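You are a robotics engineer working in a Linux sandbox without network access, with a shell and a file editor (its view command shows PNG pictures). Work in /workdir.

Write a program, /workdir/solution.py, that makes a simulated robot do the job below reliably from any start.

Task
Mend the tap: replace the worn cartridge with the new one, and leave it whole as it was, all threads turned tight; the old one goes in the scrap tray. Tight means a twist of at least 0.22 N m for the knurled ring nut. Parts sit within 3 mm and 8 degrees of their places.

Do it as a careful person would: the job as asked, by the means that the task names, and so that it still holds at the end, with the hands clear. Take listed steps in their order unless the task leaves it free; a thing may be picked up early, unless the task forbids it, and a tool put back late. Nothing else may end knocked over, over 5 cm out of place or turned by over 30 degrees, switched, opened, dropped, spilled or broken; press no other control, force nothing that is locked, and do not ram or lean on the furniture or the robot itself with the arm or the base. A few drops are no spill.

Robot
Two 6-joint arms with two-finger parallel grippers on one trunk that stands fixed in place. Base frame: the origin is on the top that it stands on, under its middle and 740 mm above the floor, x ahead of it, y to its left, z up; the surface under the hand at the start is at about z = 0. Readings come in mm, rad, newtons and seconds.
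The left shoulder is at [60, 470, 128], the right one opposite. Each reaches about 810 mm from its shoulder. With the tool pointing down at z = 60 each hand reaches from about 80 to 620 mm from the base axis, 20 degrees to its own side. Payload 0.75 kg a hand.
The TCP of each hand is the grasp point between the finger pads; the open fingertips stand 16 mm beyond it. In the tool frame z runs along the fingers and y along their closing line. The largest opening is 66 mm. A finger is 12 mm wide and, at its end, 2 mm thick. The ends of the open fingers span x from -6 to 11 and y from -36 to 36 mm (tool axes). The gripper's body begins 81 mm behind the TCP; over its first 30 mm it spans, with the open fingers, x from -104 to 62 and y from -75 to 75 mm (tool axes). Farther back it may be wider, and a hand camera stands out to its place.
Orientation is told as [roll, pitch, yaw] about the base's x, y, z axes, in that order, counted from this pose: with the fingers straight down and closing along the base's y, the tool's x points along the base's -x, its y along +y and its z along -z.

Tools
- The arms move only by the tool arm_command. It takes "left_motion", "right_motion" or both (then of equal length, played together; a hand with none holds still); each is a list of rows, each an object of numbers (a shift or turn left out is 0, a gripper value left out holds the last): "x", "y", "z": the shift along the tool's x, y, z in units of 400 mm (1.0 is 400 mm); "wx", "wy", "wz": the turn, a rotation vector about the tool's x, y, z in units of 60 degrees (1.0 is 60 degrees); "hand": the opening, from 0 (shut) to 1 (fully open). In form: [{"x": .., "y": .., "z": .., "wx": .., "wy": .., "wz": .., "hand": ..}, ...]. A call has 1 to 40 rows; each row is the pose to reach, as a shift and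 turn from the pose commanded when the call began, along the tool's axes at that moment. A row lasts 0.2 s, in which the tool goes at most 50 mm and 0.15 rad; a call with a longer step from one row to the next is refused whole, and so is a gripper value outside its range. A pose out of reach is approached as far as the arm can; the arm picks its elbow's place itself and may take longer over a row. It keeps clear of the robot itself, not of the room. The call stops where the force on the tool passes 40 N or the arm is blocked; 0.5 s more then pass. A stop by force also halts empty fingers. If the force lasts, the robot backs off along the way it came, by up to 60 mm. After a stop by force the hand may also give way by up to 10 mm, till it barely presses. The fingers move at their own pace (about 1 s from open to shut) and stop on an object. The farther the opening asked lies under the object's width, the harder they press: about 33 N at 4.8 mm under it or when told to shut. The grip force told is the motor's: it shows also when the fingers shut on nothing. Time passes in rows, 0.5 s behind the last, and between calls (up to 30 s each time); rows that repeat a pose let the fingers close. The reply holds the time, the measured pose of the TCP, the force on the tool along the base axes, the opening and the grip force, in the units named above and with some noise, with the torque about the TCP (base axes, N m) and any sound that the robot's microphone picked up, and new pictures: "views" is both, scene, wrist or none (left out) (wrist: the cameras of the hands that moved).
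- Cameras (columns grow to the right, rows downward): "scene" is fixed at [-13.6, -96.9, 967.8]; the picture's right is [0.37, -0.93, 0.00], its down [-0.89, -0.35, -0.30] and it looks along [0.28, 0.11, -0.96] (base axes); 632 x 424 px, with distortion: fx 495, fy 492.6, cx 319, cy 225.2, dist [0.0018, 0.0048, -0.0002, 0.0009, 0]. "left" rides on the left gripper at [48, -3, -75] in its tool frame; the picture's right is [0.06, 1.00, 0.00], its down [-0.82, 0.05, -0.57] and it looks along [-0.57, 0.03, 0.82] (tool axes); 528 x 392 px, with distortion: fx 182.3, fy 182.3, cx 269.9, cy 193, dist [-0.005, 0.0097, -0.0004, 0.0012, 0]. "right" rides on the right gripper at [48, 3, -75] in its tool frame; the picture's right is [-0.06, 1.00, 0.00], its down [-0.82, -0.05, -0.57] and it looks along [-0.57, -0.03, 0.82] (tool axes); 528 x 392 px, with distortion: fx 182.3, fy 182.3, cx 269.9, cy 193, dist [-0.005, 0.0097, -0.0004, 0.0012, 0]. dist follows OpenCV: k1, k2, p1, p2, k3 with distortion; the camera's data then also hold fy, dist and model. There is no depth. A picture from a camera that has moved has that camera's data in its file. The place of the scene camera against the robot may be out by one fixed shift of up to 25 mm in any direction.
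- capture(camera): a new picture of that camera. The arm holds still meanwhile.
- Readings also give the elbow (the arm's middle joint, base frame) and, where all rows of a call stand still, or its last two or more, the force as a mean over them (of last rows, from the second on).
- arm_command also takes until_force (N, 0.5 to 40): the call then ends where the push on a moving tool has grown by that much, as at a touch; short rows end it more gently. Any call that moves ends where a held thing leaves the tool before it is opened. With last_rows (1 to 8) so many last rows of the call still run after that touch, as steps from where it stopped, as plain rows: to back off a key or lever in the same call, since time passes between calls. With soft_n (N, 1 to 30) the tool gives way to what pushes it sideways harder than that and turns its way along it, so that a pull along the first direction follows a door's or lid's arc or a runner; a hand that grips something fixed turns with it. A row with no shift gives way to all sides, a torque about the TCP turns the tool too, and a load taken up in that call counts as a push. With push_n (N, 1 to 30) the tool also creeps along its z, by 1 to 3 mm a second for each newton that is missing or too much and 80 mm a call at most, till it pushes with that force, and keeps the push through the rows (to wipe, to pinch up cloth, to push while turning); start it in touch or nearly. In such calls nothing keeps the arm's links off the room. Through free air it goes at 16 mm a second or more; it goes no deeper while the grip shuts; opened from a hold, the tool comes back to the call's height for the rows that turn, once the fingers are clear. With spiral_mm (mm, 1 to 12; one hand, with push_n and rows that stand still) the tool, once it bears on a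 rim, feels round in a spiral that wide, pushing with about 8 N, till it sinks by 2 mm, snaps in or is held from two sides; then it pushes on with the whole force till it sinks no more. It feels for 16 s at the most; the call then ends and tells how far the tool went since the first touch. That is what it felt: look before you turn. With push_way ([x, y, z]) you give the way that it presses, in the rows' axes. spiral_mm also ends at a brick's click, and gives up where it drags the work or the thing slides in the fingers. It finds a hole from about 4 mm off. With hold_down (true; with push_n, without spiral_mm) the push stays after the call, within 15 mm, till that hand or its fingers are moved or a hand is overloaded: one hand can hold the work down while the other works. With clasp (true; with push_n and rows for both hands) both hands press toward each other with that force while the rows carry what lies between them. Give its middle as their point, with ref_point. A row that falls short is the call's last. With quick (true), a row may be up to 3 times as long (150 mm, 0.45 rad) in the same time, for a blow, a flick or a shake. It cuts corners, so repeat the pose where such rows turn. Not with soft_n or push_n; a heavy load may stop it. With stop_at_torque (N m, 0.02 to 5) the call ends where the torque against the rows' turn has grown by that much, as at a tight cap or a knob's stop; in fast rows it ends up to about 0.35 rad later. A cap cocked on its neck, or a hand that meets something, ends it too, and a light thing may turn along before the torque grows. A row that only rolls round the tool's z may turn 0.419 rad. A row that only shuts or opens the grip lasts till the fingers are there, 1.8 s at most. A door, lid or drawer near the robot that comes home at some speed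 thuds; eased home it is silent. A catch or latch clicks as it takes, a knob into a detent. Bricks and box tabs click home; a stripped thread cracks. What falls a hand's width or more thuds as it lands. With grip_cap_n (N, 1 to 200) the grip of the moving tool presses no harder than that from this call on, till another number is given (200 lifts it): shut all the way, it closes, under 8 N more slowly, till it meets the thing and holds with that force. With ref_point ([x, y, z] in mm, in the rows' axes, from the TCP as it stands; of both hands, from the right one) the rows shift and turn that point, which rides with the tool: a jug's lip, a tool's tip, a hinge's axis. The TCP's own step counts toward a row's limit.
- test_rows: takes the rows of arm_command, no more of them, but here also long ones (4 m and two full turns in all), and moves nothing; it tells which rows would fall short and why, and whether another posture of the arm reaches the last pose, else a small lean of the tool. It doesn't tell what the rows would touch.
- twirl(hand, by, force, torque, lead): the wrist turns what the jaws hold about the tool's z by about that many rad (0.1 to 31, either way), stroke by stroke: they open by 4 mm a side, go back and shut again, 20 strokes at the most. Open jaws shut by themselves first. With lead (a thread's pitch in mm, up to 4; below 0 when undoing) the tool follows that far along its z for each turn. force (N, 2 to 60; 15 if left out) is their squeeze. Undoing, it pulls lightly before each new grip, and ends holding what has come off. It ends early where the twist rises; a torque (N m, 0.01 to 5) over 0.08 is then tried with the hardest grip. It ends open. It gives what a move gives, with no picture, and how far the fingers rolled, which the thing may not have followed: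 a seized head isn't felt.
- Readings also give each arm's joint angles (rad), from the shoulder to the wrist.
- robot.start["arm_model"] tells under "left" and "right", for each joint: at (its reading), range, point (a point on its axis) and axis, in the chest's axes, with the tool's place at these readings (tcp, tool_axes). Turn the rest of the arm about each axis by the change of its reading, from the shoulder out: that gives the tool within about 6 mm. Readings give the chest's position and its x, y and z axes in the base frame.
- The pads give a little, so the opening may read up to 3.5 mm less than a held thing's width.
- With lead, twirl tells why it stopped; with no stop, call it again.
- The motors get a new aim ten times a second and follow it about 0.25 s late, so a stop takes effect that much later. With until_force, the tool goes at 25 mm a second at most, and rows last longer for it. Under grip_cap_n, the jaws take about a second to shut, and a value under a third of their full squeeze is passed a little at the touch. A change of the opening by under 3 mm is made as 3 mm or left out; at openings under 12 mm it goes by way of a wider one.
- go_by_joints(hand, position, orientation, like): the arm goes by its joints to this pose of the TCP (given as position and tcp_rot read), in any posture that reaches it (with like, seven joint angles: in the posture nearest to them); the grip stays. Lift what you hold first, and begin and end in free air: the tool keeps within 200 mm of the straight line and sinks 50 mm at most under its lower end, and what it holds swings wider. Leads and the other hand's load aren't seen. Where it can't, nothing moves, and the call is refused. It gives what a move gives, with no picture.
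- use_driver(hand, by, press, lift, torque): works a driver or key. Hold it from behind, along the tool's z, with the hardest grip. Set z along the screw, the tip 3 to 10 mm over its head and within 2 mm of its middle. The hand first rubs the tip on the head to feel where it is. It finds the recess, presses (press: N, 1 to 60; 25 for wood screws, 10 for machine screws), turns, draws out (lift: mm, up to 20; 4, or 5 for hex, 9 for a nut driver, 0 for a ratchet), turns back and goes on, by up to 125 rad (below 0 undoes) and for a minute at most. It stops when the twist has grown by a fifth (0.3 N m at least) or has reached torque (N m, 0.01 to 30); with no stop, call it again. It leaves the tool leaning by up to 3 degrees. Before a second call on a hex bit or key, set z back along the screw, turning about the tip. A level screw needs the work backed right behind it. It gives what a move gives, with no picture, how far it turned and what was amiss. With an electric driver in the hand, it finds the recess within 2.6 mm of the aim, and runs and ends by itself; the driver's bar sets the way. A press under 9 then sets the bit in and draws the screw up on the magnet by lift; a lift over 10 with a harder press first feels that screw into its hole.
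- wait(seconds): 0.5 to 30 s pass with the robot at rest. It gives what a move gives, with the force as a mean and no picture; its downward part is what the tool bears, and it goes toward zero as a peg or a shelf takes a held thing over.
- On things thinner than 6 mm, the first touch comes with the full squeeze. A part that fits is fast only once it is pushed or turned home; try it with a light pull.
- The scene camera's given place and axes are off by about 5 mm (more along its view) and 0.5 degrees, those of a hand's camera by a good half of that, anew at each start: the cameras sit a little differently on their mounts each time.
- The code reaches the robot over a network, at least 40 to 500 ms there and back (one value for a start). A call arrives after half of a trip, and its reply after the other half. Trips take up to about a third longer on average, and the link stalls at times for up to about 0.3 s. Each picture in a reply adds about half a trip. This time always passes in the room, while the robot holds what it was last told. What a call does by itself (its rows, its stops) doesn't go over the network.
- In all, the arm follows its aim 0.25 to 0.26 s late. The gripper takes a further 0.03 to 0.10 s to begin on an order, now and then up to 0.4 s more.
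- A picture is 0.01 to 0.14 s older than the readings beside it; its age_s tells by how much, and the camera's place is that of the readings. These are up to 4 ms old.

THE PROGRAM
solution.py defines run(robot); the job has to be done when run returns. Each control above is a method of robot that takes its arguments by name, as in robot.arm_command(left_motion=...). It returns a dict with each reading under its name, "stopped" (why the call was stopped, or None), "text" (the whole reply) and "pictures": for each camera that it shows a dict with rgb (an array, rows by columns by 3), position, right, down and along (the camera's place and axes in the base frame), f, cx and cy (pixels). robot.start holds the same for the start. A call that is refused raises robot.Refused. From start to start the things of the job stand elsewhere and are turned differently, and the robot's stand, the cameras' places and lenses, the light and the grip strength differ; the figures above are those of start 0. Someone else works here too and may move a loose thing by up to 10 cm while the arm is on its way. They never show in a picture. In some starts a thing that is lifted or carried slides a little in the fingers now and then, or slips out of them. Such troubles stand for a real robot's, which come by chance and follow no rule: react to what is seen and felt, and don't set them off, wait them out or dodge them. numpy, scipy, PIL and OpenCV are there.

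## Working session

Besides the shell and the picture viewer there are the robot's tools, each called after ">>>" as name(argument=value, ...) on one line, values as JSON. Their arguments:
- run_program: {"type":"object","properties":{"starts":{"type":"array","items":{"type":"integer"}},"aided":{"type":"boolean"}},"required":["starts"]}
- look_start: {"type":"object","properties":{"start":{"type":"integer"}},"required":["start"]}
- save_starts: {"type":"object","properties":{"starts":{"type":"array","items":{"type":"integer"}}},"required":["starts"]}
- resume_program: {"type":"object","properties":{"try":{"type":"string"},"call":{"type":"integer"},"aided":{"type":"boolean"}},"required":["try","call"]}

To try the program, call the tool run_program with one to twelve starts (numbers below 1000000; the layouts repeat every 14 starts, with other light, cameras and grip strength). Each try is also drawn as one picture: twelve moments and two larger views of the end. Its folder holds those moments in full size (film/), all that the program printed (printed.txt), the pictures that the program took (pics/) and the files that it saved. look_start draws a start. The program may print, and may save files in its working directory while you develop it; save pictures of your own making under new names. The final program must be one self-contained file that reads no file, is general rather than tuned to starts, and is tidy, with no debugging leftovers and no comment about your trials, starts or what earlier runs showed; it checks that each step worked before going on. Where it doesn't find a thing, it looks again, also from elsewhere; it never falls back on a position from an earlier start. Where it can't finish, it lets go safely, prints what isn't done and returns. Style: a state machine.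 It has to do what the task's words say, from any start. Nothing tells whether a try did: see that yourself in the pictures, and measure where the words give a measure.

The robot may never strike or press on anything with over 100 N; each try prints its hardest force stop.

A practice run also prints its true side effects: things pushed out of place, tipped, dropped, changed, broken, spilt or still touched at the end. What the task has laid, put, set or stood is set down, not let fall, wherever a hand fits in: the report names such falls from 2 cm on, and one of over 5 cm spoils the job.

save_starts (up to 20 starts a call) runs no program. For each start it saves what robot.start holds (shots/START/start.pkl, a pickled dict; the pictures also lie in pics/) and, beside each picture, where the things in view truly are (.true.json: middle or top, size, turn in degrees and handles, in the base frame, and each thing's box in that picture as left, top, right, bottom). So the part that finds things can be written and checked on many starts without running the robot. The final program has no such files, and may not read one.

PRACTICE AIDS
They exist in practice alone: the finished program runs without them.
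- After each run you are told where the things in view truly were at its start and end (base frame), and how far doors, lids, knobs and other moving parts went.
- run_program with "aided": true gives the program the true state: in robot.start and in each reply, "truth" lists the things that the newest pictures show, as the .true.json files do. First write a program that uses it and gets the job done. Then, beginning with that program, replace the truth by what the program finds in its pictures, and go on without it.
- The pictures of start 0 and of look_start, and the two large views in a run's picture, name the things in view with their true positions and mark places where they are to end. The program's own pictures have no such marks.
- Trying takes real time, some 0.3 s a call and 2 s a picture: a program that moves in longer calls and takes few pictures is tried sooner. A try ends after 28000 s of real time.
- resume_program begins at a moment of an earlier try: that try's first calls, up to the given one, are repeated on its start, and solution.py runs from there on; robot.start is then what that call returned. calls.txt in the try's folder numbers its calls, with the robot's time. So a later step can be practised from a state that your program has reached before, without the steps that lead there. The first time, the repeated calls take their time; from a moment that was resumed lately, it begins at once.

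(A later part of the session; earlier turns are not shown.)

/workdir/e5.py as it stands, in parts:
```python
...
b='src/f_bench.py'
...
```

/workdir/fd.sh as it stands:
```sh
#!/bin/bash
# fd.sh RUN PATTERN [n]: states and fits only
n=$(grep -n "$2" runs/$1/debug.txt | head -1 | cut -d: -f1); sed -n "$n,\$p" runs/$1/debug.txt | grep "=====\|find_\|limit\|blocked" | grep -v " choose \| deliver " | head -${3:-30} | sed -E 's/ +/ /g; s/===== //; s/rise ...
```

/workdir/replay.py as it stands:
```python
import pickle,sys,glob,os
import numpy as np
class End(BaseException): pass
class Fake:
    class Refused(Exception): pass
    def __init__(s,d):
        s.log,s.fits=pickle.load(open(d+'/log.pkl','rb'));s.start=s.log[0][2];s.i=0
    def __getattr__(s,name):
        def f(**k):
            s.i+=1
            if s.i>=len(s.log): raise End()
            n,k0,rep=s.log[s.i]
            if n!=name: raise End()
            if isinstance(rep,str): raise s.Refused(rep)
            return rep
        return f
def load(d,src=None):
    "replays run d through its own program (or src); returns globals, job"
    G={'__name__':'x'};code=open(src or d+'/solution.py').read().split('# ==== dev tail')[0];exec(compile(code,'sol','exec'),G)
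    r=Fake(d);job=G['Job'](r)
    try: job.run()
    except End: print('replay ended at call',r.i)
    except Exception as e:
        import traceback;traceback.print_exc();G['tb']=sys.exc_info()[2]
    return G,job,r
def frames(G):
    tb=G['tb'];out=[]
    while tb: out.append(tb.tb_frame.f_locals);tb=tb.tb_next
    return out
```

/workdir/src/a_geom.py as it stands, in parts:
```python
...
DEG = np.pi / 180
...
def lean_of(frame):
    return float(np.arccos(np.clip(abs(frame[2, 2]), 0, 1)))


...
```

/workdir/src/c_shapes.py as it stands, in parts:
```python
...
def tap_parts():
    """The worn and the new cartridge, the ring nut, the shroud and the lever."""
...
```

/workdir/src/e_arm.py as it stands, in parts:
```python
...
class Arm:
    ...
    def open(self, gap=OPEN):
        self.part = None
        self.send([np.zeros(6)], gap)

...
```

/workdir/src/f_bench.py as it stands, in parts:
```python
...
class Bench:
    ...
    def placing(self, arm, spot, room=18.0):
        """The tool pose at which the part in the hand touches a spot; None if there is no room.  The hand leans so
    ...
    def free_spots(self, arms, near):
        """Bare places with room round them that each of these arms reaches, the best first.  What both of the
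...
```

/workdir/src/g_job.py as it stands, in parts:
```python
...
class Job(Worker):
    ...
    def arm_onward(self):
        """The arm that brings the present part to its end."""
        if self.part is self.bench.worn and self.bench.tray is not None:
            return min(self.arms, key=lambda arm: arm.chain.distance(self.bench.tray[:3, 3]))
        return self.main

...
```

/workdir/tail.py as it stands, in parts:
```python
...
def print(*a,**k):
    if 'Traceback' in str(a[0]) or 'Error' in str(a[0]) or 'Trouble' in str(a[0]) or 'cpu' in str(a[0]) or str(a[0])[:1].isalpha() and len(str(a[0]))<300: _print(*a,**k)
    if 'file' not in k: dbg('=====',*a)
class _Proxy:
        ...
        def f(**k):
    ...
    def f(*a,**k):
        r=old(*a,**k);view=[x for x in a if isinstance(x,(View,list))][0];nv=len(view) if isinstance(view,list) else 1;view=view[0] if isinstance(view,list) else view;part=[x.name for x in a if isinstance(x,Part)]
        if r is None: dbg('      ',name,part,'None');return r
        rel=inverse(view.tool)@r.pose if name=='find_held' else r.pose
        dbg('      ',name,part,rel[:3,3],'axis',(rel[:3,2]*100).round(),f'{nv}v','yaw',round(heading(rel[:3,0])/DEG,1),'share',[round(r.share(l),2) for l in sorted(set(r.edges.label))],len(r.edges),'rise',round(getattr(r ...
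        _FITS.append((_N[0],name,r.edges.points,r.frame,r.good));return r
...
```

```bash
cd /workdir && cat src/d_sight.py; cat chaos.py ch.sh tail.py
```

```text
# ---------------------------------------------------------------- seeing things

def peaks(scores, count, spacing):
    """The cells with the highest scores in an array, no two of them closer than so many cells."""
    scores, tops = scores.copy(), []
    for _ in range(count):
        tops.append(np.unravel_index(scores.argmax(), scores.shape))
        scores[tuple(slice(max(k - spacing, 0), k + spacing + 1) for k in tops[-1])] = 0
    return tops


class View:
    """A picture taken from a known place.  screens are the (shape, pose) of things that may hide others."""

    def __init__(self, picture, place, tool=None, gap=OPEN):
        self.picture, self.place, self.tool, self.gap = picture, place, tool, gap
        self.screens, self.silhouettes = [], False

    def without(self, *shapes):
        """The same view, in which these shapes are not taken to hide anything."""
        view = copy.copy(self)
        view.screens = [screen for screen in self.screens if screen[0] not in shapes]
        return view

    def in_white(self, colour):
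        """The same view, in which what has a colour is white, and only silhouettes count as edges."""
        view = copy.copy(self)
        view.picture, view.silhouettes = copy.copy(self.picture), True
        view.picture.trace(np.dstack([40 * likeness(self.picture.tones, colour)] * 3))
        return view

    def beyond_screens(self):
        """The same view, in which the edges of the known things are not heeded."""
        view = copy.copy(self)
        view.picture = copy.copy(self.picture)
        view.picture.heed = np.ones(self.picture.rgb.shape[:2], np.float32)
        for shape, frame in self.screens:
            edges = self.edges(alone(shape), frame)
            ends = [self.pixels(carry(frame, edges.points + way * edges.tangents)) for way in (-3, 3)]
            cv2.polylines(view.picture.heed, list(np.int32(np.round(np.stack(ends, 1)))), False, 0, 4)
        return view

    def pixels(self, points):
        return self.picture.project(carry(inverse(self.place), points))

    def shows(self, points, screens=()):
        """Which points are in the picture with nothing known in front of them."""
        flat = np.reshape(points, (-1, 3))
        pixels = self.pixels(flat)
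        out = self.picture.holds(pixels) & ((flat - self.place[:3, 3]) @ self.place[:3, 2] > 10)
        if self.tool is not None:
            out &= ~behind_fingers(self.picture, inverse(self.tool) @ self.place, self.gap, pixels)
        for shape, frame in self.screens + list(screens):
            back = inverse(frame)
            out &= ~hidden(carry(back, flat), carry(back, self.place[:3, 3]), shape.solids)
        return out.reshape(np.shape(points)[:-1])

    def colour(self, points, *colours):
        tones = sample(self.picture.tones, self.pixels(points))
        return np.max([likeness(tones, colour) for colour in colours], 0)

    def share(self, points, *colours):
        """The share of the visible points, along the last axis, that have such a colour; less if few are visible."""
        visible = self.shows(points)
        return (self.colour(points, *colours) * visible).sum(-1) / np.maximum(visible.sum(-1), 0.6 * visible.shape[-1])

    def looks_like(self, part, points):
        """How well points match a part's colour, 0 to 1.  Glare may bleach brass, so there it counts half."""
        own = self.share(points, part.colour)
        return (own + self.share(points, BRASS, GLARE)) / 2 if part.colour is BRASS else own

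    def edges(self, pieces, frame):
        """The visible edges of a thing made of (shape, pose in the thing), each labelled with its piece's number."""
        placed, found = [(shape, frame @ at) for shape, at in pieces], []
        for number, (shape, at) in enumerate(pieces):
            eye = carry(inverse(frame @ at), self.place[:3, 3])
            edges = shape.silhouette(eye) if self.silhouettes else shape.outline(eye)
            found.append(Edges(carry(at, edges.points), edges.tangents @ at[:3, :3].T, edges.change, number))
        edges = sum(found[1:], found[0])
        return edges[self.shows(carry(frame, edges.points), placed)]

    def fit(self, pieces, guess, pivot, spread, reaches=(3, 2, 1.5)):
        return fit_in([self], pieces, guess, pivot, spread, reaches)

    def merits(self, pieces, guess, frames, half, thinning=1):
        """How well a thing's edges match at each of many poses near the guess."""
        edges = self.edges(pieces, guess)[::thinning]
        return merits(self.picture, edges, inverse(self.place) @ np.asarray(frames), half) if len(edges) >= 8 else np.zeros(len(frames))

    def best_of(self, pieces, guess, frames, half=1.0):
        values = self.merits(pieces, guess, frames, half)
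        return frames[values.argmax()] if values.any() else guess


def views_of(part, views):
    """The views in which a part is fitted.  Speckles make edges everywhere, so then the silhouette is fitted too."""
    views = [view.without(part) for view in views]
    return views + [view.in_white(part.colour) for view in views if part.speckled]


def fit_in(views, pieces, guess, pivot, spread, reaches=(3, 2, 1.5)):
    """Fits a thing that may be off its guessed pose by spread: mm along and degrees about the pivot's axes.  It is
    the fit in the first view; each further one has its say, but may be a little out of place."""

    def laid_over(number, view):
        before, after = inverse(view.place) @ pivot, inverse(pivot) @ guess
        return Fit(view.picture, lambda x: pose(np.r_[x[4 + 2 * number:6 + 2 * number] * (number > 0), 0]) @ before @ nudge(x[:6]) @ after,
                   lambda frame: view.edges(pieces, view.place @ frame))

    fits = [laid_over(*each) for each in enumerate(views)]
    fit_edges(fits, np.r_[np.array(spread) * np.repeat([1, DEG], 3), [0.7, 0.7] * (len(views) - 1)], reaches)
    fits[0].pose, fits[0].score = views[0].place @ fits[0].frame, np.mean([fit.support() for fit in fits])
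    return fits[0]


def hunt(views, part, guesses, shifts, spread, count):
    """The best fit of a part from so many promising starts: some guessed poses, each tried with many shifts."""
    hopes, starts = [], []
    for guess in guesses:
        frames = shifted(guess, shifts)
        values = sum(view.merits(alone(part), guess, frames, 1.5, 2) for view in views)
        hopes += [(values[k], frames[k]) for k in np.argsort(-values)[:3 * count]]
    for _, frame in sorted(hopes, key=lambda hope: -hope[0])[:20 * count]:
        if len(starts) < count and all(apart(frame, start) > 3.5 for start in starts):
            starts.append(frame)
    return best(weigh(views, part, fit_in(views, alone(part), start, upright(carry(start, part.middle)), spread)) for start in starts)


def weigh(views, part, fit):
    """Lowers the score of a fit where the part's colour is lacking."""
    shares = [max(view.looks_like(part, carry(fit.pose, points)) for points in (part.face, part.core)) for view in views]
    fit.score *= min(1, 0.1 + 1.4 * np.mean(shares))
    return fit


def best(fits):
    return max(fits, key=lambda fit: fit.score, default=None)


def alone(shape):
    return [(shape, np.eye(4))]


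CELL = 3.0
TABLE_CELLS = grid(np.arange(-60, 700, CELL), np.arange(-600, 600, CELL), [0.0]).reshape(254, 400, 3)


def box_template(length, width, yaw, band):
    """Two kernels that average over a band just inside, and just outside, a rectangle's border."""
    offsets = steps(np.hypot(length, width) / 2 + band + CELL, CELL)
    x, y, _ = (grid(offsets, offsets, [0.0]) @ turn(yaw * UP)).T.reshape(3, len(offsets), -1)
    beyond = np.maximum(np.abs(x) - length / 2, np.abs(y) - width / 2)
    bands = (beyond < -1) & (beyond > -band), (beyond > 1) & (beyond < band)
    return [np.float32(cells / cells.sum()) for cells in bands]


def find_boxes(view, length, width, z, colour, count):
    """The likeliest places of a coloured rectangle on the table, as (score, pose)."""
    points = TABLE_CELLS + z * UP
    visible = view.shows(points)
    inside, outside = (np.float32(np.where(visible, view.colour(points, each), 0.3)) for each in (colour, TABLE))
    yaws = np.arange(0, np.pi, 5 * DEG)
    scores = np.array([cv2.filter2D(inside, -1, inner) * cv2.filter2D(outside, -1, outer)
                       for inner, outer in (box_template(length, width, yaw, 11) for yaw in yaws)])
    best = scores.max(0)
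    return [(float(best[cell]), upright(TABLE_CELLS[cell], yaws[scores.argmax(0)[cell]])) for cell in peaks(best, count, 15)]


def find_leaflet(view):
    """Points along the lower edge of the leaflet, from which it leans back."""
    light = view.shows(TABLE_CELLS) & (view.colour(TABLE_CELLS, PAPER) > 0.5)
    labels, _ = ndimage.label(ndimage.binary_closing(ndimage.binary_opening(light, iterations=2), iterations=5))
    sizes = np.r_[0, np.bincount(labels.ravel())[1:]]
    if sizes.max() * CELL ** 2 < 100 ** 2:
        return []
    hull = cv2.convexHull(cv2.findNonZero(np.uint8(labels == sizes.argmax())))
    sheet = cv2.fillConvexPoly(np.zeros(light.shape, np.uint8), hull, 1)
    edge = TABLE_CELLS[sheet.argmax(0), np.arange(sheet.shape[1])][sheet.any(0)]
    return edge[np.linspace(0, len(edge) - 1, 24).astype(int)]


def cells_near(point, reach):
    return np.linalg.norm((TABLE_CELLS - point)[..., :2], axis=-1) < reach


def likely_places(view, part, cells):
    """The places, among some cells of the table, where something of the part's size and colour stands out."""
    cells = cells.copy()
    cells[cells] = view.colour(TABLE_CELLS[cells][:, None] + part.face[::3], TABLE, RED).mean(-1) < 0.8
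    feet, scores = TABLE_CELLS[cells][:, None], np.zeros(cells.shape)
    slopes = np.hypot(*np.gradient(view.picture.smooth.mean(-1))) * view.picture.heed
    rims = feet + 0.8 * part.around * [1, 1, 0] + part.around * UP
    busy = (sample(cv2.GaussianBlur(np.tanh(slopes / 6), (0, 0), 3), view.pixels(rims)) * view.shows(rims)).mean(-1)
    free = view.share(feet + part.around, TABLE, RED)
    scores[cells] = view.looks_like(part, feet + part.face) * np.minimum(busy / 0.4, 1) * (0.3 + 0.7 * free)
    scores = ndimage.gaussian_filter(scores, 1)
    return [TABLE_CELLS[cell] for cell in peaks(scores, 4, 6) if scores[cell] > 0.1]


def changed_places(before, after, cells):
    """The places, among some cells of the table, where something has turned up between two views of one camera."""
    points = TABLE_CELLS + 16 * UP
    old, new = (sample(view.picture.tones, after.pixels(points)) for view in (before, after))
    change = np.clip((np.abs(new - old) / [0.06, 0.15, 0.35]).max(-1) - 0.6, 0, 1) * (1 - likeness(new, TABLE))
    scores = ndimage.gaussian_filter(change * before.shows(points) * after.shows(points), 4) * cells
    return [TABLE_CELLS[cell] for cell in peaks(scores, 3, 14) if scores[cell] > 0.15]


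def fit_about(views, part, guesses, wobble):
    """The fit of a part that lies about at one of some poses, from which it may be tilted by some degrees."""
    spread = [3, 3, 2, wobble, wobble, 5]
    fit = hunt(views, part, guesses, grid(steps(10, 2), steps(10, 2), [0.0, 7.0][:1 + (wobble > 1)]), spread, 3)
    fit = hunt(views, part, [fit.pose], grid(steps(4, 1), steps(4, 1), steps(6, 3)), spread, 8)
    fit.score *= 1 - 0.02 * wobble
    return fit


def find_part(views, part, cells, tumbled):
    """The best fit of a part on some cells of the table, upright unless it has tumbled; None if there is none."""
    places = likely_places(views[0].without(part).beyond_screens(), part, cells)
    views = [view.beyond_screens() for view in views_of(part, views)]
    return best(fit_about(views, part, pose(place) @ rests, wobble) for place in places for rests, wobble in part.rests(tumbled))


def find_again(view, part, frame):
    """The fit of a part near the pose at which it was last seen."""
    views = [each.beyond_screens() for each in views_of(part, [view])]
    return fit_about(views, part, [frame], 0.7 if lean_of(frame) < 5 * DEG else 3)


def find_held(view, part, guess):
    """The fit of the part between the fingers, which may have slid and swung from its guessed pose in the tool."""
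    views, spread = views_of(part, [view]), [3, 0.7, 3, 0.7, 5, 5]

    def swung(angle):
        return view.tool @ pose(carry(guess, part.middle), turn((0, angle, 0))) @ pose(-carry(guess, part.middle)) @ guess

    fit = fit_in(views, alone(part), view.tool @ guess, view.tool, spread)
    for angles, play in ((steps(18, 3), 10), (steps(177, 6), 24)):
        shifts = grid(steps(play, 1.5), [0], steps(play, 1.5)) @ view.tool[:3, :3].T
        other = hunt(views, part, [swung(angle * DEG) for angle in angles], shifts, spread, 6)
        fit = other if other.score > fit.score + 0.002 * play else fit
        if fit.score > 0.5:
            break
    return fit


def fit_hanging(views, part, seat):
    """The fit of a part that has fallen on the tap and hangs there tilted or, if it has a handle, turned."""
    if part.has_handle:
        play, turns = 2.5, steps(180, 6)[:, None] * UP
    else:
        play, turns = 15, [tilt * along(way) for tilt in range(0, 181, 12)
                           for way in np.linspace(0, 2 * np.pi, int(30 * np.sin(tilt * DEG)) + 1, endpoint=False)]
    guesses = [seat @ pose(part.middle, turn(each * DEG)) @ pose(-part.middle) for each in turns]
    shifts = grid(steps(play, 3), steps(play, 3), np.arange(0, 33, 4.0))
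    return hunt(views, part, guesses, shifts, [3, 3, 3, 5, 5, 5], 25)


def fit_seated(views, part, seat):
    """The fit of a part that is straight on the tap, at its seat or over it."""
    guess = views[0].best_of(alone(part), seat, shifted(seat, np.arange(-2, 22, 1.0)[:, None] * UP))
    return weigh(views, part, fit_in(views, alone(part), guess, guess, [0.4, 0.4, 3, 0.5, 0.5, 8]))


def find_on_tap(views, part, seat):
    """The fit of the tap's topmost part, with how far it rises over its seat and whether it is crooked; None if it
    isn't there.  It takes more than one view to tell how a crooked part hangs."""
    several, views = len(views) > 1, views_of(part, views)
    fit, crooked = fit_seated(views, part, seat), False
    if several:
        other = fit_hanging(views, part, seat)
        off = inverse(seat) @ other.pose
        askew = off[2, 2] < np.cos(7 * DEG) or norm(off[:2, 3]) > 5 or part.has_handle and off[0, 0] < np.cos(10 * DEG)
        if other.score > fit.score + 0.12:
            fit, crooked = other, askew
    fit.rise, fit.crooked = float(carry(inverse(seat), fit.pose[:3, 3])[2]), crooked
    return fit


def find_tray(*views):
    """The pose of the red tray in the view that shows it best; None if none does."""
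    score, frame = max((find_boxes(view, 130, 110, 26, RED, 1)[0] for view in views), key=lambda box: box[0])
    return frame if score > 0.25 else None


def tap_pieces(stack):
    """The tap with the parts that are on it, for fitting.  Piece 0 is the plate."""
    return [(PLATE, np.eye(4)), (BODY, np.eye(4))] + [(part, upright(part.seat * UP)) for part in stack]


def fit_tap(view, stack, tap):
    """The fit of the tap in a hand camera's picture, near a pose; None if it isn't clearly there."""
    view, pieces = view.without(PLATE, BODY, *stack), tap_pieces(stack)
    fit = view.fit(pieces, tap, view.tool, [1, 1, 1, 0.25, 0.25, 0.6])
    if fit.share(0) < 0.85:
        guess = view.best_of(pieces, tap, shifted(tap, grid(steps(14, 2), steps(14, 2), steps(12, 4))), 1.5)
        fit = best([fit, view.fit(pieces, guess, view.tool, [3, 3, 3, 1, 1, 1.5], (5, 3, 2, 1.5))])
    return fit if fit.share(0) > 0.6 and fit.count(0) > 20 else None


def fit_tap_afresh(view, stack):
    """The fit of the tap in a hand camera's picture, wherever it stands; None if it isn't clearly there."""
    pieces = tap_pieces(stack)
    for _, box in find_boxes(view, 120, 100, 8, SLATE, 3):
        fits = []
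        for quarter in range(4):
            guess = box @ upright((0, 0, 0), quarter * np.pi / 2)
            guess = view.fit(pieces[:1], guess, guess, [8, 8, 15, 2, 2, 6], (8, 5, 3, 2)).pose
            leans = [guess @ nudge(np.r_[0, 0, 0, lean, 0]) for lean in grid(steps(7, 0.5), steps(7, 0.5)) * DEG]
            guess = view.best_of(pieces[2:], guess, leans)
            fits.append(view.fit(pieces, guess, guess, [4, 4, 8, 2, 2, 2], (4, 3, 2, 1.5)))
        fit = max(fits, key=lambda each: each.good.sum() * each.share())
        if fit.share(0) > 0.7 and fit.count(0) > 45 and fit.share(len(pieces) - 1) > 0.5:
            return fit
    return None
# dev: lets parts fall now and then during the real job.  SEED, DROPS = indices of the deliveries at which it does
def _patch(job):
    rng=np.random.default_rng(SEED);bench=job.bench;real=job.deliver;S=dict(n=-1,last=None,had=set())
    def deliver():
        p,arm=job.part,job.arm;dbg("   find_ deliver",(arm.grasp[:3,2]*100).round());key=(p.name.split()[0],bench.worn in job.done)
        if key in S['had'] or -arm.grasp[2,2]<0.97 or f'{key[0]}{int(key[1])}' not in DROPS.split() or arm is not job.main: return real()
        S['had'].add(key)
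        for k in range(500):
            off=rng.uniform(*OFF)*along(rng.uniform(0,6.3));lean=rng.uniform(*LEAN)*DEG
            tool=pose(off)@bench.mounting(arm,bench.top()+10,job.tap_yaw)
            tool=moved(tool,np.r_[0,0,0,lean*along(rng.uniform(0,6.3))])
            tool=pose((bench.top()+rng.uniform(10,16)-carry(tool@arm.grasp,p.shell)[:,2].min())*UP)@tool
            if bench.best_pose(arm,[tool],[0],hand_points(),least=8) is not None: break
        job.travel(tool)
        arm.open(min(66,arm.width+8));arm.send([np.zeros(6)]*6);arm.send([np.zeros(6)],0);arm.part=p
        print(f'Dropped {p.name} off {norm(off):.0f} lean {lean/DEG:.0f}');return job.recover
    job.deliver=deliver
#!/bin/bash
# ch.sh SNAP "settings"
(echo "$2"; cat chaos.py) > p.py; ./build.sh "$1" p.py


# ==== dev tail
import pickle as _pk, time as _tm, traceback as _tb, sys as _sys
np.set_printoptions(precision=1, suppress=True, linewidth=220)
_LOG=[];_N=[0];_TRUTH={};_DBG=open('debug.txt','w')
def dbg(*a): _print(*a,file=_DBG,flush=True)
_print=print
def print(*a,**k):
    if 'Traceback' in str(a[0]) or 'Error' in str(a[0]) or 'Trouble' in str(a[0]) or 'cpu' in str(a[0]) or str(a[0])[:1].isalpha() and len(str(a[0]))<300: _print(*a,**k)
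    if 'file' not in k: dbg('=====',*a)
class _Proxy:
    def __init__(s,r): s.r=r;s.start=r.start;s.Refused=r.Refused;_LOG.append(('start',None,r.start))
    def __getattr__(s,name):
        def f(**k):
            _N[0]+=1
            try: rep=getattr(s.r,name)(**k)
            except s.r.Refused as e:
                dbg(_N[0],'REFUSED',e);_LOG.append((name,k,str(e)));raise
            _LOG.append((name,k,rep))
            for t in rep.get('truth') or []:
                if 'centre' in t:_TRUTH[t['name']]=t
            fr=_sys._getframe(2);who=[]
            while fr and fr.f_code.co_name!='run': who.append(fr.f_code.co_name);fr=fr.f_back
            who='<'.join(w for w in who if w not in('send','follow'))
            if name=='arm_command':
                h='left' if 'left_motion' in k else 'right';row=k[h+'_motion'][-1];arm=[a for a in _JOB[0].arms if a.side==h][0]
                p=np.array(rep[h+'_position']);old=arm.link.readings;arm.link.readings={**old,**rep};T=arm.tool;ld=''
                tap=_JOB[0].bench.tap
                if tap is not None and norm(T[:2,3]-tap[:2,3])<25:
                    X=inverse(tap)@(T@arm.grasp if arm.part else T);ld=f"{'part' if arm.part else 'tcp'}@tap {X[:3,3]} {X[:2,2]/DEG}"
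                arm.link.readings=old
                extra=[l for l in rep['text'].split('\n') if not l.startswith(('left','right','chest','t:'))]
                dbg(_N[0],rep['t'],who,h[0],len(k[h+'_motion']),np.array([row['x'],row['y'],row['z']])*400,round(row['wz']*60),{a:b for a,b in k.items() if 'motion' not in a and a not in('views','push_way')} or '','|',T[:3,3],round(yaw_of_hand(T)/DEG),ld,'F',np.array(rep[h+'_contact_force']),'Tz',rep[h+'_wrist_torque'][2],'gap',rep[h+'_finger_gap'],(rep['stopped'] or '').replace('the force on the tool changed by as much as was asked','FORCE')[:150],' '.join(extra)[:300])
            else: dbg(_N[0],name,k,who)
            if 0: dbg('      truth',[(t['name'][:9],t['centre'],t['yaw'],t['tilt']) for t in rep['truth'] if 'centre' in t and 'leaf' not in t['name'] and 'tray' not in t['name']])
            return rep
        return f
_JOB=[None];_SNAP=None
def _patch(job): pass
def _true(p):
    t=p and next((t for k,t in _TRUTH.items() if p[0].split()[0 if 'cart' in p[0] else -1] in k),None);return ('TRUE',t['centre'],t['tilt']) if t else ''
def _wrap_fit(obj,name):
    old=getattr(obj,name) if obj else globals()[name]
    def f(*a,**k):
        r=old(*a,**k);view=[x for x in a if isinstance(x,(View,list))][0];nv=len(view) if isinstance(view,list) else 1;view=view[0] if isinstance(view,list) else view;part=[x.name for x in a if isinstance(x,Part)]
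        if r is None: dbg('      ',name,part,'None');return r
        rel=inverse(view.tool)@r.pose if name=='find_held' else r.pose
        dbg('      ',name,part,rel[:3,3],'axis',(rel[:3,2]*100).round(),f'{nv}v','yaw',round(heading(rel[:3,0])/DEG,1),'share',[round(r.share(l),2) for l in sorted(set(r.edges.label))],len(r.edges),'rise',round(getattr(r,'rise',0),2),'score',round(float(getattr(r,'score',0)),2),_true(part))
        _FITS.append((_N[0],name,r.edges.points,r.frame,r.good));return r
    setattr(obj,name,f) if obj else globals().__setitem__(name,f)
_FITS=[]
for _o,_n in((None,'find_held'),(None,'find_part'),(None,'find_again'),(None,'fit_tap_afresh'),(None,'fit_tap'),(None,'find_on_tap')):_wrap_fit(_o,_n)
_cp=changed_places
def changed_places(*a):
    r=_cp(*a);dbg('       find_changed',r);return r
def run(robot):
    t0=_tm.process_time()
    try:
        proxy=_Proxy(robot)
        if _SNAP:
            class U(_pk.Unpickler):
                def persistent_load(s,k): return proxy if k=='robot' else globals()[k]
            job,state,_N[0]=U(open(f'/workdir/snaps/{_SNAP}.pkl','rb')).load();_JOB[0]=job
            for old,new in zip(job.bench.parts,tap_parts()): old.__dict__.update(new.__dict__)
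            fresh=Job(type('R',(),dict(start=job.link.first))) if hasattr(job.link,'first') else None
            if fresh:
                for a,b in [(job,fresh),(job.bench,fresh.bench),(job.link,fresh.link)]+list(zip(job.arms,fresh.arms)):
                    for k,v in b.__dict__.items(): a.__dict__.setdefault(k,v)
            for x,y,r,top in job.bench.fixtures:
                if r==12 and top==40: job.bench.open&=(TABLE_CELLS[...,0]<x-10)|(np.abs(TABLE_CELLS[...,1]-y)>12)
            job.survey=getattr(job,state)
            _patch(job)
        else: _JOB[0]=Job(proxy);_JOB[0].link.first=robot.start;_patch(_JOB[0])
        _JOB[0].run()
    except Exception:
        print('Error',_JOB[0] and _JOB[0].part and _JOB[0].part.name,[f.name for f in _tb.extract_tb(_sys.exc_info()[2])][2:],_tb.format_exc().split('\n')[-2]);dbg(_tb.format_exc())
    finally:
        _pk.dump((_LOG,_FITS),open('log.pkl','wb'));print('cpu',round(_tm.process_time()-t0))
```

```bash
cd /workdir && ls runs | tail -8; ./fd.sh 030_start4 "Dropped shroud off 12" | cut -c1-170 | head -50; ./fd.sh 030_start3 "Dropped worn" | cut -c1-170 | head -60
```

```text
027_start109
027_start110
027_start111
028_start107
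029_start3
029_start4
030_start3
030_start4
Dropped shroud off 12 lean 0
1018 s recover shroud
1021 s check_seat shroud
 find_on_tap ['shroud'] [215.7 -51.5 75.8] axis [ -0. 1. 100.] 4v 70 rise -2.24 score 0.12 ('TRUE', [-14.0, 115.0, 29.0], 90)
1046 s missing shroud
Setback: the shroud is not where it was
1046 s recover shroud
1058 s search shroud
 find_changed [array([ 348., -474., 0.]), array([ 396., -384., 0.]), array([ 378., -564., 0.])]
 find_part ['shroud'] None
 find_part ['shroud'] None
 find_part ['shroud'] None
 find_part ['shroud'] None
 find_part ['shroud'] [ 520.4 -346.1 1.5] axis [ 0. 0. 100.] 1v 72 score 0.21 ('TRUE', [-14.0, 115.0, 29.0], 90)
 find_part ['shroud'] [ 517.8 -341.8 -3.3] axis [ -0. -0. 100.] 1v 72 score 0.0 ('TRUE', [-14.0, 115.0, 29.0], 90)
 find_part ['shroud'] [ 525. -351.7 -0.7] axis [ 0. 0. 100.] 1v 72 score 0.06 ('TRUE', [-14.0, 115.0, 29.0], 90)
 find_part ['shroud'] None
 find_part ['shroud'] None
 find_part ['shroud'] None
 find_part ['shroud'] None
 find_part ['shroud'] None
 find_part ['shroud'] [ 529.5 -287.6 1. ] axis [ 1. 0. 100.] 1v 72 score 0.21 ('TRUE', [-14.0, 115.0, 29.0], 90)
 find_part ['shroud'] [243.6 -81.3 48. ] axis [ 0. 0. -100.] 1v 44 score 0.25 ('TRUE', [-14.0, 115.0, 29.0], 90)
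 find_part ['shroud'] [ 59.1 353.4 41.2] axis [-41. -91. 2.] 1v 72 score 0.19 ('TRUE', [-14.0, 115.0, 29.0], 90)
 find_part ['shroud'] [ 421. -333.9 51.5] axis [ 47. -23. -85.] 1v 61 score 0.33 ('TRUE', [-14.0, 115.0, 29.0], 90)
 find_part ['shroud'] [ 522.4 -246. -5.9] axis [ 0. 0. 100.] 1v 72 score 0.19 ('TRUE', [-14.0, 115.0, 29.0], 90)
 find_part ['shroud'] [ 552.3 -320.2 6.2] axis [ -0. -0. 100.] 1v 50 score 0.1 ('TRUE', [-14.0, 115.0, 29.0], 90)
 find_part ['shroud'] [ 553.3 -277.4 5.4] axis [ 0. 1. 100.] 1v 60 score 0.2 ('TRUE', [-14.0, 115.0, 29.0], 90)
 find_part ['shroud'] None
 find_part ['shroud'] [187.9 -95.8 36.1] axis [ 0. 0. -100.] 1v 52 score 0.27 ('TRUE', [-14.0, 115.0, 29.0], 90)
Dropped worn off 6 lean 12
504 s recover worn
506 s take_off worn
 find_on_tap ['worn'] [217.3 60.6 98.5] axis [-22. -83. 52.] 4v 138 rise 19.06 score 0.38 ('TRUE', [212.0, 35.0, 113.0], 62)
558 s lift_off worn
 find_held ['worn'] [17. 0.2 14.7] axis [-87. -1. -49.] 1v 84 score 0.41 ('TRUE', [212.0, 35.0, 136.0], 63)
561 s park worn
Setback: there is no room for the worn
561 s recover worn
 find_held ['worn'] [17.3 0.1 14.8] axis [-88. -1. -47.] 1v 85 score 0.39 ('TRUE', [212.0, 36.0, 155.0], 63)
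565 s park worn
Setback: there is no room for the worn
565 s recover worn
 find_held ['worn'] [17.2 0.2 15. ] axis [-88. -1. -47.] 1v 85 score 0.37 ('TRUE', [213.0, 37.0, 175.0], 63)
569 s park worn
Setback: there is no room for the worn
569 s recover worn
Setback: the worn slipped in the fingers
573 s recover worn
576 s take_off worn
 find_on_tap ['worn'] [215.7 49.8 74. ] axis [ 1. -1. 100.] 4v 112 rise -4.51 score 0.09 ('TRUE', [187.0, 427.0, 18.0], 90)
596 s missing worn
Setback: the worn is not where it was
596 s recover worn
625 s search worn
 find_changed [array([375., 597., 0.]), array([192., 423., 0.]), array([ 345., -501., 0.])]
 find_part ['worn'] None
 find_part ['worn'] None
 find_part ['worn'] None
 find_part ['worn'] None
```

```bash
cd /workdir && cat snap.py; grep -n "park worn" -B6 runs/030_start3/debug.txt | cut -c1-220 | sed -n '1,200p' | tail -42
```

```text
"snap.py RUN CALL [STATE]: pickles the job of a run at the state that began after that call (numbers as in debug.txt)"
import sys,pickle,os
from replay import *
run,call=sys.argv[1],int(sys.argv[2]);want=sys.argv[3] if len(sys.argv)>3 else None
d='/workdir/runs/'+run;code=open(d+'/solution.py').read();G={'__name__':'x'}
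os.chdir('/tmp');exec(compile(code,'sol','exec'),G);r=Fake(d);old=G['dbg']
class P(pickle.Pickler):
    def persistent_id(s,o):
        if isinstance(o,G['_Proxy']): return 'robot'
        if isinstance(o,type) and G.get(o.__name__) is o: return o.__name__
        if isinstance(o,G['Shape']): return next((k for k,v in G.items() if v is o),None)
def hook(*a,**k):
    w=str(a[0]).split()
    if len(w)>2 and w[1]=='s' and G['_N'][0]>=call and want in(None,w[2]):
        name=f"{run}_{G['_N'][0]}";P(open(f'/workdir/snaps/{name}.pkl','wb')).dump((G['_JOB'][0],w[2],G['_N'][0]))
        print('snap',name,a[0]);os._exit(0)
G['print']=hook;sys.stdout.reconfigure(line_buffering=True)
G['run'](r)
359-242 558.2 close_on<take_hold<grip_top<take_off l 1 [0. 0. 0.] 0  | [213.7  44.6 113.3] -105 tcp@tap [  4.9  -1.  111.9] [ 0.2 -0.1] F [-1.4  1.7  5.1] Tz -0.01 gap 33.3  
360-=====    558 s  lift_off worn cartridge
361-243 560.0 go<lift_off l 6 [ -0.4   3.7 -37.7] -1  | [213.8  45.2 134.9] -105 part@tap [-11.5   3.3 118.7] [ 47.2 -12.9] F [ 0.5 -1.4 -5.6] Tz 0.03 gap 33.3  
362-244 560.8 look<look<lift_off l 1 [0. 0. 0.] 0  | [213.9  45.1 135.2] -105 part@tap [-11.4   3.3 119. ] [ 47.3 -12.9] F [-0.1 -2.1 -6.3] Tz 0.0 gap 33.3  
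363-       find_held ['worn cartridge'] [17.   0.2 14.7] axis [-87.  -1. -49.] 1v yaw 146.8 share [0.69] 84 rise 0 score 0.41 ('TRUE', [212.0, 35.0, 136.0], 63)
364-=====    561 s  deliver worn cartridge
365:=====    561 s  park worn cartridge
366-===== Setback: there is no room for the worn cartridge
367-=====    561 s  recover worn cartridge
368-245 564.2 go<recover l 3 [  0.9   1.2 -19.4] 0  | [213.5  45.7 153.8] -105 part@tap [-12.8   3.3 137.8] [ 48.2 -13.5] F [-0.1 -2.1 -5.4] Tz -0.05 gap 33.3  
369-246 565.0 look<look<recover l 1 [0. 0. 0.] 0  | [213.5  45.7 154.2] -105 part@tap [-12.8   3.3 138.1] [ 48.2 -13.5] F [ 1.3 -2.1 -5. ] Tz -0.02 gap 33.3  
370-       find_held ['worn cartridge'] [17.3  0.1 14.8] axis [-88.  -1. -47.] 1v yaw 145.7 share [0.69] 85 rise 0 score 0.39 ('TRUE', [212.0, 36.0, 155.0], 63)
371-=====    565 s  deliver worn cartridge
372:=====    565 s  park worn cartridge
373-===== Setback: there is no room for the worn cartridge
374-=====    565 s  recover worn cartridge
375-247 568.3 go<recover l 3 [  0.8   1.1 -19.4] 0  | [214.8  46.3 173.6] -104 part@tap [-13.8   4.4 157.5] [ 49.  -13.4] F [-0.7 -1.3 -5. ] Tz 0.03 gap 33.3  
376-248 569.2 look<look<recover l 1 [0. 0. 0.] 0  | [214.8  46.3 174. ] -104 part@tap [-13.7   4.4 157.9] [ 48.9 -13.4] F [ 0.7 -1.5 -4.5] Tz -0.04 gap 33.3  
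377-       find_held ['worn cartridge'] [17.2  0.2 15. ] axis [-88.  -1. -47.] 1v yaw 145.8 share [0.69] 85 rise 0 score 0.37 ('TRUE', [213.0, 37.0, 175.0], 63)
378-=====    569 s  deliver worn cartridge
379:=====    569 s  park worn cartridge
```

```bash
cd /workdir && cat src/a_geom.py | sed -n 1,182p
```

```text
"""Replace the cartridge of a mixer tap with a two-armed robot.

The hand cameras do the measuring: edges of known shapes (the fingers, the tap's foot plate, the round
parts) are fitted to the pictures, which tells how far the arm's readings are from the truth and where
things are.  A state machine takes the tap apart, swaps the cartridge and builds the tap up again, and
checks every step by sight and by feel.  Lengths are in mm, angles in rad, poses are 4 x 4 matrices.
"""
import copy
from collections import Counter
from contextlib import suppress
from itertools import chain, islice

import cv2
import numpy as np
from scipy import ndimage
from scipy.optimize import least_squares
from scipy.spatial.transform import Rotation

DEG = np.pi / 180
UP = np.array([0.0, 0.0, 1.0])
FINGERS_DOWN = np.diag([-1.0, 1.0, -1.0])
FIRM_PUSH = 30      # N, for the push fits
PITCH = 1.5         # of the ring nut's thread
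TWIST = 0.42        # N m, read at the wrist: what makes the nut tight, the joint's friction and a margin
LEAST_TWIST = 0.34  # N m, enough where the fingers slide before that


# ---------------------------------------------------------------- geometry

def turn(vector):
    return cv2.Rodrigues(np.asarray(vector, float))[0]


def turn_of(matrix):
    return Rotation.from_matrix(matrix).as_rotvec()


def pose(position=(0, 0, 0), rotation=None):
    out = np.eye(4)
    out[:3, 3] = position
    if rotation is not None:
        out[:3, :3] = rotation
    return out


def nudge(x):
    """The pose made of a shift x[:3] and a rotation vector x[3:]."""
    return pose(x[:3], turn(x[3:]))


def gap_between(start, goal):
    """The shift and turn, along the outer axes, that take one pose to the other."""
    return np.r_[goal[:3, 3] - start[:3, 3], turn_of(goal[:3, :3] @ start[:3, :3].T)]


def apart(one, other):
    """How far two poses are from each other, a turn of one degree counting as one mm."""
    return norm(gap_between(one, other) / np.repeat([1, DEG], 3))


def moved(start, x):
    """The pose after a shift and a turn about its own origin, along the outer axes."""
    return pose(start[:3, 3] + x[:3], turn(x[3:]) @ start[:3, :3])


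def carry(frame, points):
    return np.asarray(points, float) @ frame[:3, :3].T + frame[:3, 3]


def inverse(frame):
    return pose(-frame[:3, :3].T @ frame[:3, 3], frame[:3, :3].T)


def norm(v):
    return float(np.linalg.norm(v))


def wrap(angle):
    return (angle + np.pi) % (2 * np.pi) - np.pi


def heading(v):
    return float(np.arctan2(v[1], v[0]))


def along(angle):
    return np.array([np.cos(angle), np.sin(angle), 0.0])


def upright(position, yaw=0.0):
    return pose(position, turn(yaw * UP))


def level_with(frame, onto):
    """A pose at the origin of onto and with its z, turned as little as can be from that of frame."""
    return pose(onto[:3, 3], turn(np.cross(frame[:3, 2], onto[:3, 2])) @ frame[:3, :3])


def hand_down(position, yaw):
    """A tool pose with the fingers straight down and the camera looking towards yaw."""
    return pose(position, turn(yaw * UP) @ FINGERS_DOWN)


def yaw_of_hand(tool):
    return heading(-tool[:3, 0])


def lean_of(frame):
    return float(np.arccos(np.clip(abs(frame[2, 2]), 0, 1)))


# ---------------------------------------------------------------- pictures

def tones_of(rgb):
    """Greenness, warmth and brightness of each pixel on a log scale, counted from those of the green table."""
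    red, green, blue = np.log(cv2.GaussianBlur(rgb, (0, 0), 0.9) + 6).transpose(2, 0, 1)
    tones = np.dstack([green - (red + blue) / 2, red - blue, (red + green + blue) / 3])
    some = tones[::3, ::3].reshape(-1, 3)
    some = some[(some[:, 2] > 3.4) & (np.abs(some[:, 1]) < 0.5) & (some[:, 0] > 0.1)]
    return tones - (np.median(some, 0) if len(some) > 300 else np.float32([0.2, 0.05, 4.8]))


def likeness(tones, colour):
    """How well tones match a colour given as the lowest and highest tones that it has: 0 to 1."""
    low, high = np.float32(colour)
    return np.exp(-((np.maximum(np.maximum(low - tones, tones - high), 0) / np.float32([0.05, 0.12, 0.2])) ** 2).sum(-1))


TABLE = (-0.05, -0.2, -1.1), (0.3, 0.3, 0.9)
SLATE = (-0.3, -0.3, -1.5), (-0.15, 0.2, 0.4)
CHROME = (-0.4, -0.3, -2.0), (-0.15, 0.4, 1.5)
BRASS = (-0.1, 0.5, -1.8), (0.5, 2.2, 1.2)
GLARE = (-0.2, -0.1, 0.4), (0.05, 0.6, 1.5)
BROWN = (-0.3, 0.12, -2.0), (-0.12, 0.7, 0.9)
BLUE = (-0.6, -2.5, -2.2), (0.1, -0.7, 0.5)
PAPER = (-0.45, -0.3, -0.1), (-0.1, 0.5, 1.5)
RED = (-1.5, 0.9, -2.2), (-0.5, 2.8, 0.5)


class Picture:
    """One camera picture, its lens and its stated place."""

    def __init__(self, data):
        self.rgb = np.asarray(data["rgb"], np.float32)
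        self.height, self.width = self.rgb.shape[:2]
        self.focal = np.array([data["f"], data.get("fy", data["f"])], float)
        self.centre = np.array([data["cx"], data["cy"]], float) - 0.5
        self.dist = np.asarray(data.get("dist", np.zeros(5)), float)
        u, _, vt = np.linalg.svd(np.array([data["right"], data["down"], data["along"]], float).T)
        self.place = pose(data["position"], u @ vt)
        self.tones, self.heed = tones_of(self.rgb), None
        self.trace(self.rgb)

    def trace(self, image):
        """Makes an image the one in which edges are sought.  grain tells which way its edges run."""
        self.smooth = cv2.GaussianBlur(image, (0, 0), 0.6)
        down, right = np.gradient(self.smooth, axis=(0, 1))
        self.grain = cv2.GaussianBlur(np.dstack([(a * b).sum(-1) for a in (right, down) for b in (right, down)]), (0, 0), 1)

    def project(self, points):
        """Pixels of points given in the camera's frame."""
        z = np.maximum(points[..., 2], 1.0)
        x, y = np.clip(points[..., 0] / z, -3, 3), np.clip(points[..., 1] / z, -3, 3)
        k1, k2, p1, p2, k3 = self.dist
        r2 = x * x + y * y
        radial = 1 + r2 * (k1 + r2 * (k2 + r2 * k3))
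        u = x * radial + 2 * p1 * x * y + p2 * (r2 + 2 * x * x)
        v = y * radial + 2 * p2 * x * y + p1 * (r2 + 2 * y * y)
        return np.stack([u, v], -1) * self.focal + self.centre

    def holds(self, pixels, margin=2):
        u, v = pixels[..., 0], pixels[..., 1]
        return (u > margin) & (v > margin) & (u < self.width - 1 - margin) & (v < self.height - 1 - margin)


def sample(image, pixels):
    """Bilinear values of an image at an array of pixels."""
    flat = np.asarray(pixels, np.float32).reshape(-1, 2)
    rows = len(flat) // 1024 + 1
    grid = np.resize(flat, (rows, 1024, 2))
    values = cv2.remap(image, grid, None, cv2.INTER_LINEAR, borderMode=cv2.BORDER_REPLICATE)
    return values.reshape((rows * 1024,) + image.shape[2:])[:len(flat)].reshape(pixels.shape[:-1] + image.shape[2:])
```

```bash
cd /workdir && time python3 snap.py 030_start3 244 park; cat > ld.py <<'E'
"load a snap offline with the current sources"
import pickle,numpy as np,glob
G={'__name__':'x'}
exec(compile(''.join(open(f).read() for f in sorted(glob.glob('/workdir/src/*.py'))),'sol','exec'),G)
globals().update({k:v for k,v in G.items() if not k.startswith('__')})
np.set_printoptions(precision=1,suppress=True,linewidth=200)
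def load(name):
    class U(pickle.Unpickler):
        def persistent_load(s,k): return None if k=='robot' else G[k]
    job,state,n=U(open(f'/workdir/snaps/{name}.pkl','rb')).load()
    for old,new in zip(job.bench.parts,tap_parts()): old.__dict__.update(new.__dict__)
    return job
E
```

```text
real	1m46.453s
user	1m49.215s
sys	0m0.506s
```

```bash
cd /workdir && sed -i "s|name=f\"{run}_{G\['_N'\]\[0\]}\";|G['_JOB'][0].__dict__.pop('deliver',None);name=f\"{run}_{G['_N'][0]}\";|" snap.py && python3 snap.py 030_start3 244 park; cat > t20.py <<'E'
from ld import *
job=load('030_start3_244');b=job.bench;arm=job.arm
print(arm.side,arm.grasp.round(2),job.arm_onward().side,b.tray[:3,3],{p.name:f[:3,3] for p,f in b.loose.items()})
sp=b.free_spots([arm,job.arm_onward()],arm.load[:3,3]);print(len(sp),sp[:8])
for s in sp[:12]:
    t=b.placing(arm,s);print(s,None if t is None else (t[:3,3],lean_of(t)/DEG))
E
python3 t20.py
```

```text
snap 030_start3_244    561 s  park worn cartridge
left [[-0.5  0.1 -0.9 17.1]
 [ 0.3  0.9 -0.   0.2]
 [ 0.8 -0.3 -0.5 14.7]
 [ 0.   0.   0.   1. ]] right [ 267. -129.    0.] {'new cartridge': array([101.1,  13. ,   0. ]), 'lever': array([324.6,  -5.3,   0. ]), 'shroud': array([358.1,  99.1,   0. ]), 'ring nut': array([130.4, 173. ,   0. ])}
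19 [[130. -65.   0.]
 [145. -65.   0.]
 [145. -50.   0.]
 [115.  70.   0.]
 [160. -50.   0.]
 [130. -50.   0.]
 [115. -65.   0.]
 [160. -65.   0.]]
[130. -65.   0.] None
[145. -65.   0.] None
[145. -50.   0.] None
[115.  70.   0.] None
[160. -50.   0.] None
[130. -50.   0.] None
[115. -65.   0.] None
[160. -65.   0.] None
[100.  70.   0.] None
[100. -65.   0.] None
[115. -50.   0.] None
[85. 70.  0.] None
```

```bash
cd /workdir && grep -n "no free way" -B5 runs/030_start4/debug.txt | cut -c1-190 | head -60
```

```text
734-510 1285.3 go<travel<views_over<search l 9 [-169.8 -233.2  187.4] 14  | [  4.6 167.8  96.5] -101  F [ 1.8  5.7 -0.8] Tz 0.0 gap 66.0  
735-511 1286.2 look<look<views_over<search l 1 [0. 0. 0.] 0  | [  4.6 167.5  96.4] -101  F [ 1.3  6.  -0.4] Tz 0.03 gap 66.0  
736-512 1290.9 go<travel<views_over<search l 18 [120.9  81.    4.7] 55  | [100.9 267.5  96.6] -156  F [-0.4  3.2 -1.4] Tz 0.0 gap 66.0  
737-513 1295.0 go<travel<views_over<search l 16 [-176.7   76.1   -4.2] 82  | [-21.1 124.7 101.5] 122  F [ 2.8  6.1 -1.3] Tz 0.01 gap 66.0  
738-514 1296.0 look<look<views_over<search l 1 [0. 0. 0.] 0  | [-22.9 124.4 101.1] 121  F [ 1.   4.3 -0.7] Tz -0.04 gap 66.0  
739:===== Setback: there is no free way for the hand
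--
789-547 1378.6 go<travel<views_over<views_round<leads<search l 8 [-170.6 -238.    73.7] 13  | [ -2.2 162.  210. ] -101  F [ 2.6  5.6 -2.2] Tz 0.0 gap 66.0  
790-548 1379.5 look<look<views_over<views_round<leads<search l 1 [0. 0. 0.] 0  | [ -2.2 161.6 210.2] -101  F [ 1.7  6.  -3. ] Tz 0.02 gap 66.0  
791-       find_part ['shroud'] [-14.8 108.1  38.2] axis [   0.   -0. -100.] 1v yaw -0.0 share [0.54] 70 rise 0 score 0.33 ('TRUE', [-14.0, 115.0, 29.0], 90)
792-549 1386.4 go<travel<views_over<search l 4 [  9.8  -9.8 114.4] 1  | [ -3.4 167.5 103.9] -102  F [-0.1 -0.5  2.6] Tz 0.01 gap 66.0  
793-550 1387.4 look<look<views_over<search l 1 [0. 0. 0.] 0  | [ -3.5 168.  102.9] -102  F [-1.4 -1.7  3.4] Tz 0.01 gap 66.0  
794:===== Setback: there is no free way for the hand
795-=====   1387 s  recover shroud
796-551 1388.6 open<recover l 1 [0. 0. 0.] 0  | [ -3.4 168.1 102.7] -102  F [-0.5 -0.8  3.3] Tz -0.01 gap 66.0  
797-552 1390.0 go<recover l 3 [ -2.4   2.4 -40.4] 0  | [ -3.2 166.6 131.7] -102  F [-0.1 -0.7 -4.9] Tz -0.05 gap 66.0  
798-=====   1390 s  choose shroud
799-=====   1390 s  fetch shroud
800:===== Setback: there is no free way for the hand
801-=====   1390 s  recover shroud
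802-553 1391.2 open<recover l 1 [0. 0. 0.] 0  | [ -3.2 166.4 132.2] -102  F [-1.2 -0.5 -4.8] Tz -0.01 gap 66.0  
803-554 1392.6 go<recover l 3 [  0.5   1.9 -29.7] 0  | [ -1.9 166.1 161.3] -102  F [-0.8 -0.8 -4.1] Tz 0.02 gap 66.0  
804-=====   1393 s  choose shroud
805-=====   1393 s  fetch shroud
806:===== Setback: there is no free way for the hand
807-=====   1393 s  recover shroud
808-555 1393.9 open<recover l 1 [0. 0. 0.] 0  | [ -1.9 165.9 161.7] -102  F [-0.4 -1.6 -3.8] Tz 0.01 gap 66.0  
809-556 1395.2 go<recover l 3 [  0.5   1.8 -29.7] 0  | [ -1.3 168.2 189.7] -102  F [ 0.  -0.6 -4.8] Tz -0.03 gap 66.0  
810-=====   1395 s  choose shroud
811-=====   1395 s  fetch shroud
812:===== Setback: there is no free way for the hand
813-=====   1395 s  recover shroud
814-557 1396.5 open<recover l 1 [0. 0. 0.] 0  | [ -1.5 168.1 190.3] -102  F [ 1.3 -1.8 -5.1] Tz -0.05 gap 66.0  
815-558 1397.9 go<recover l 3 [  0.5   1.7 -29.6] 0  | [ -1.6 166.9 218.8] -102  F [-0.7 -1.  -4. ] Tz 0.0 gap 66.0  
816-=====   1398 s  choose shroud
817-=====   1398 s  fetch shroud
818:===== Setback: there is no free way for the hand
819-=====   1398 s  recover shroud
820-559 1399.2 open<recover l 1 [0. 0. 0.] 0  | [ -1.7 167.  219.6] -102  F [ 0.5 -0.5 -3.8] Tz -0.04 gap 66.0  
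821-560 1400.5 go<recover l 3 [  0.1   1.6 -28.7] 0  | [ -1.7 167.5 250.4] -102  F [ 0.6  1.1 -4.4] Tz 0.0 gap 66.0  
822-=====   1400 s  choose shroud
823-=====   1400 s  fetch shroud
824:===== Setback: there is no free way for the hand
```

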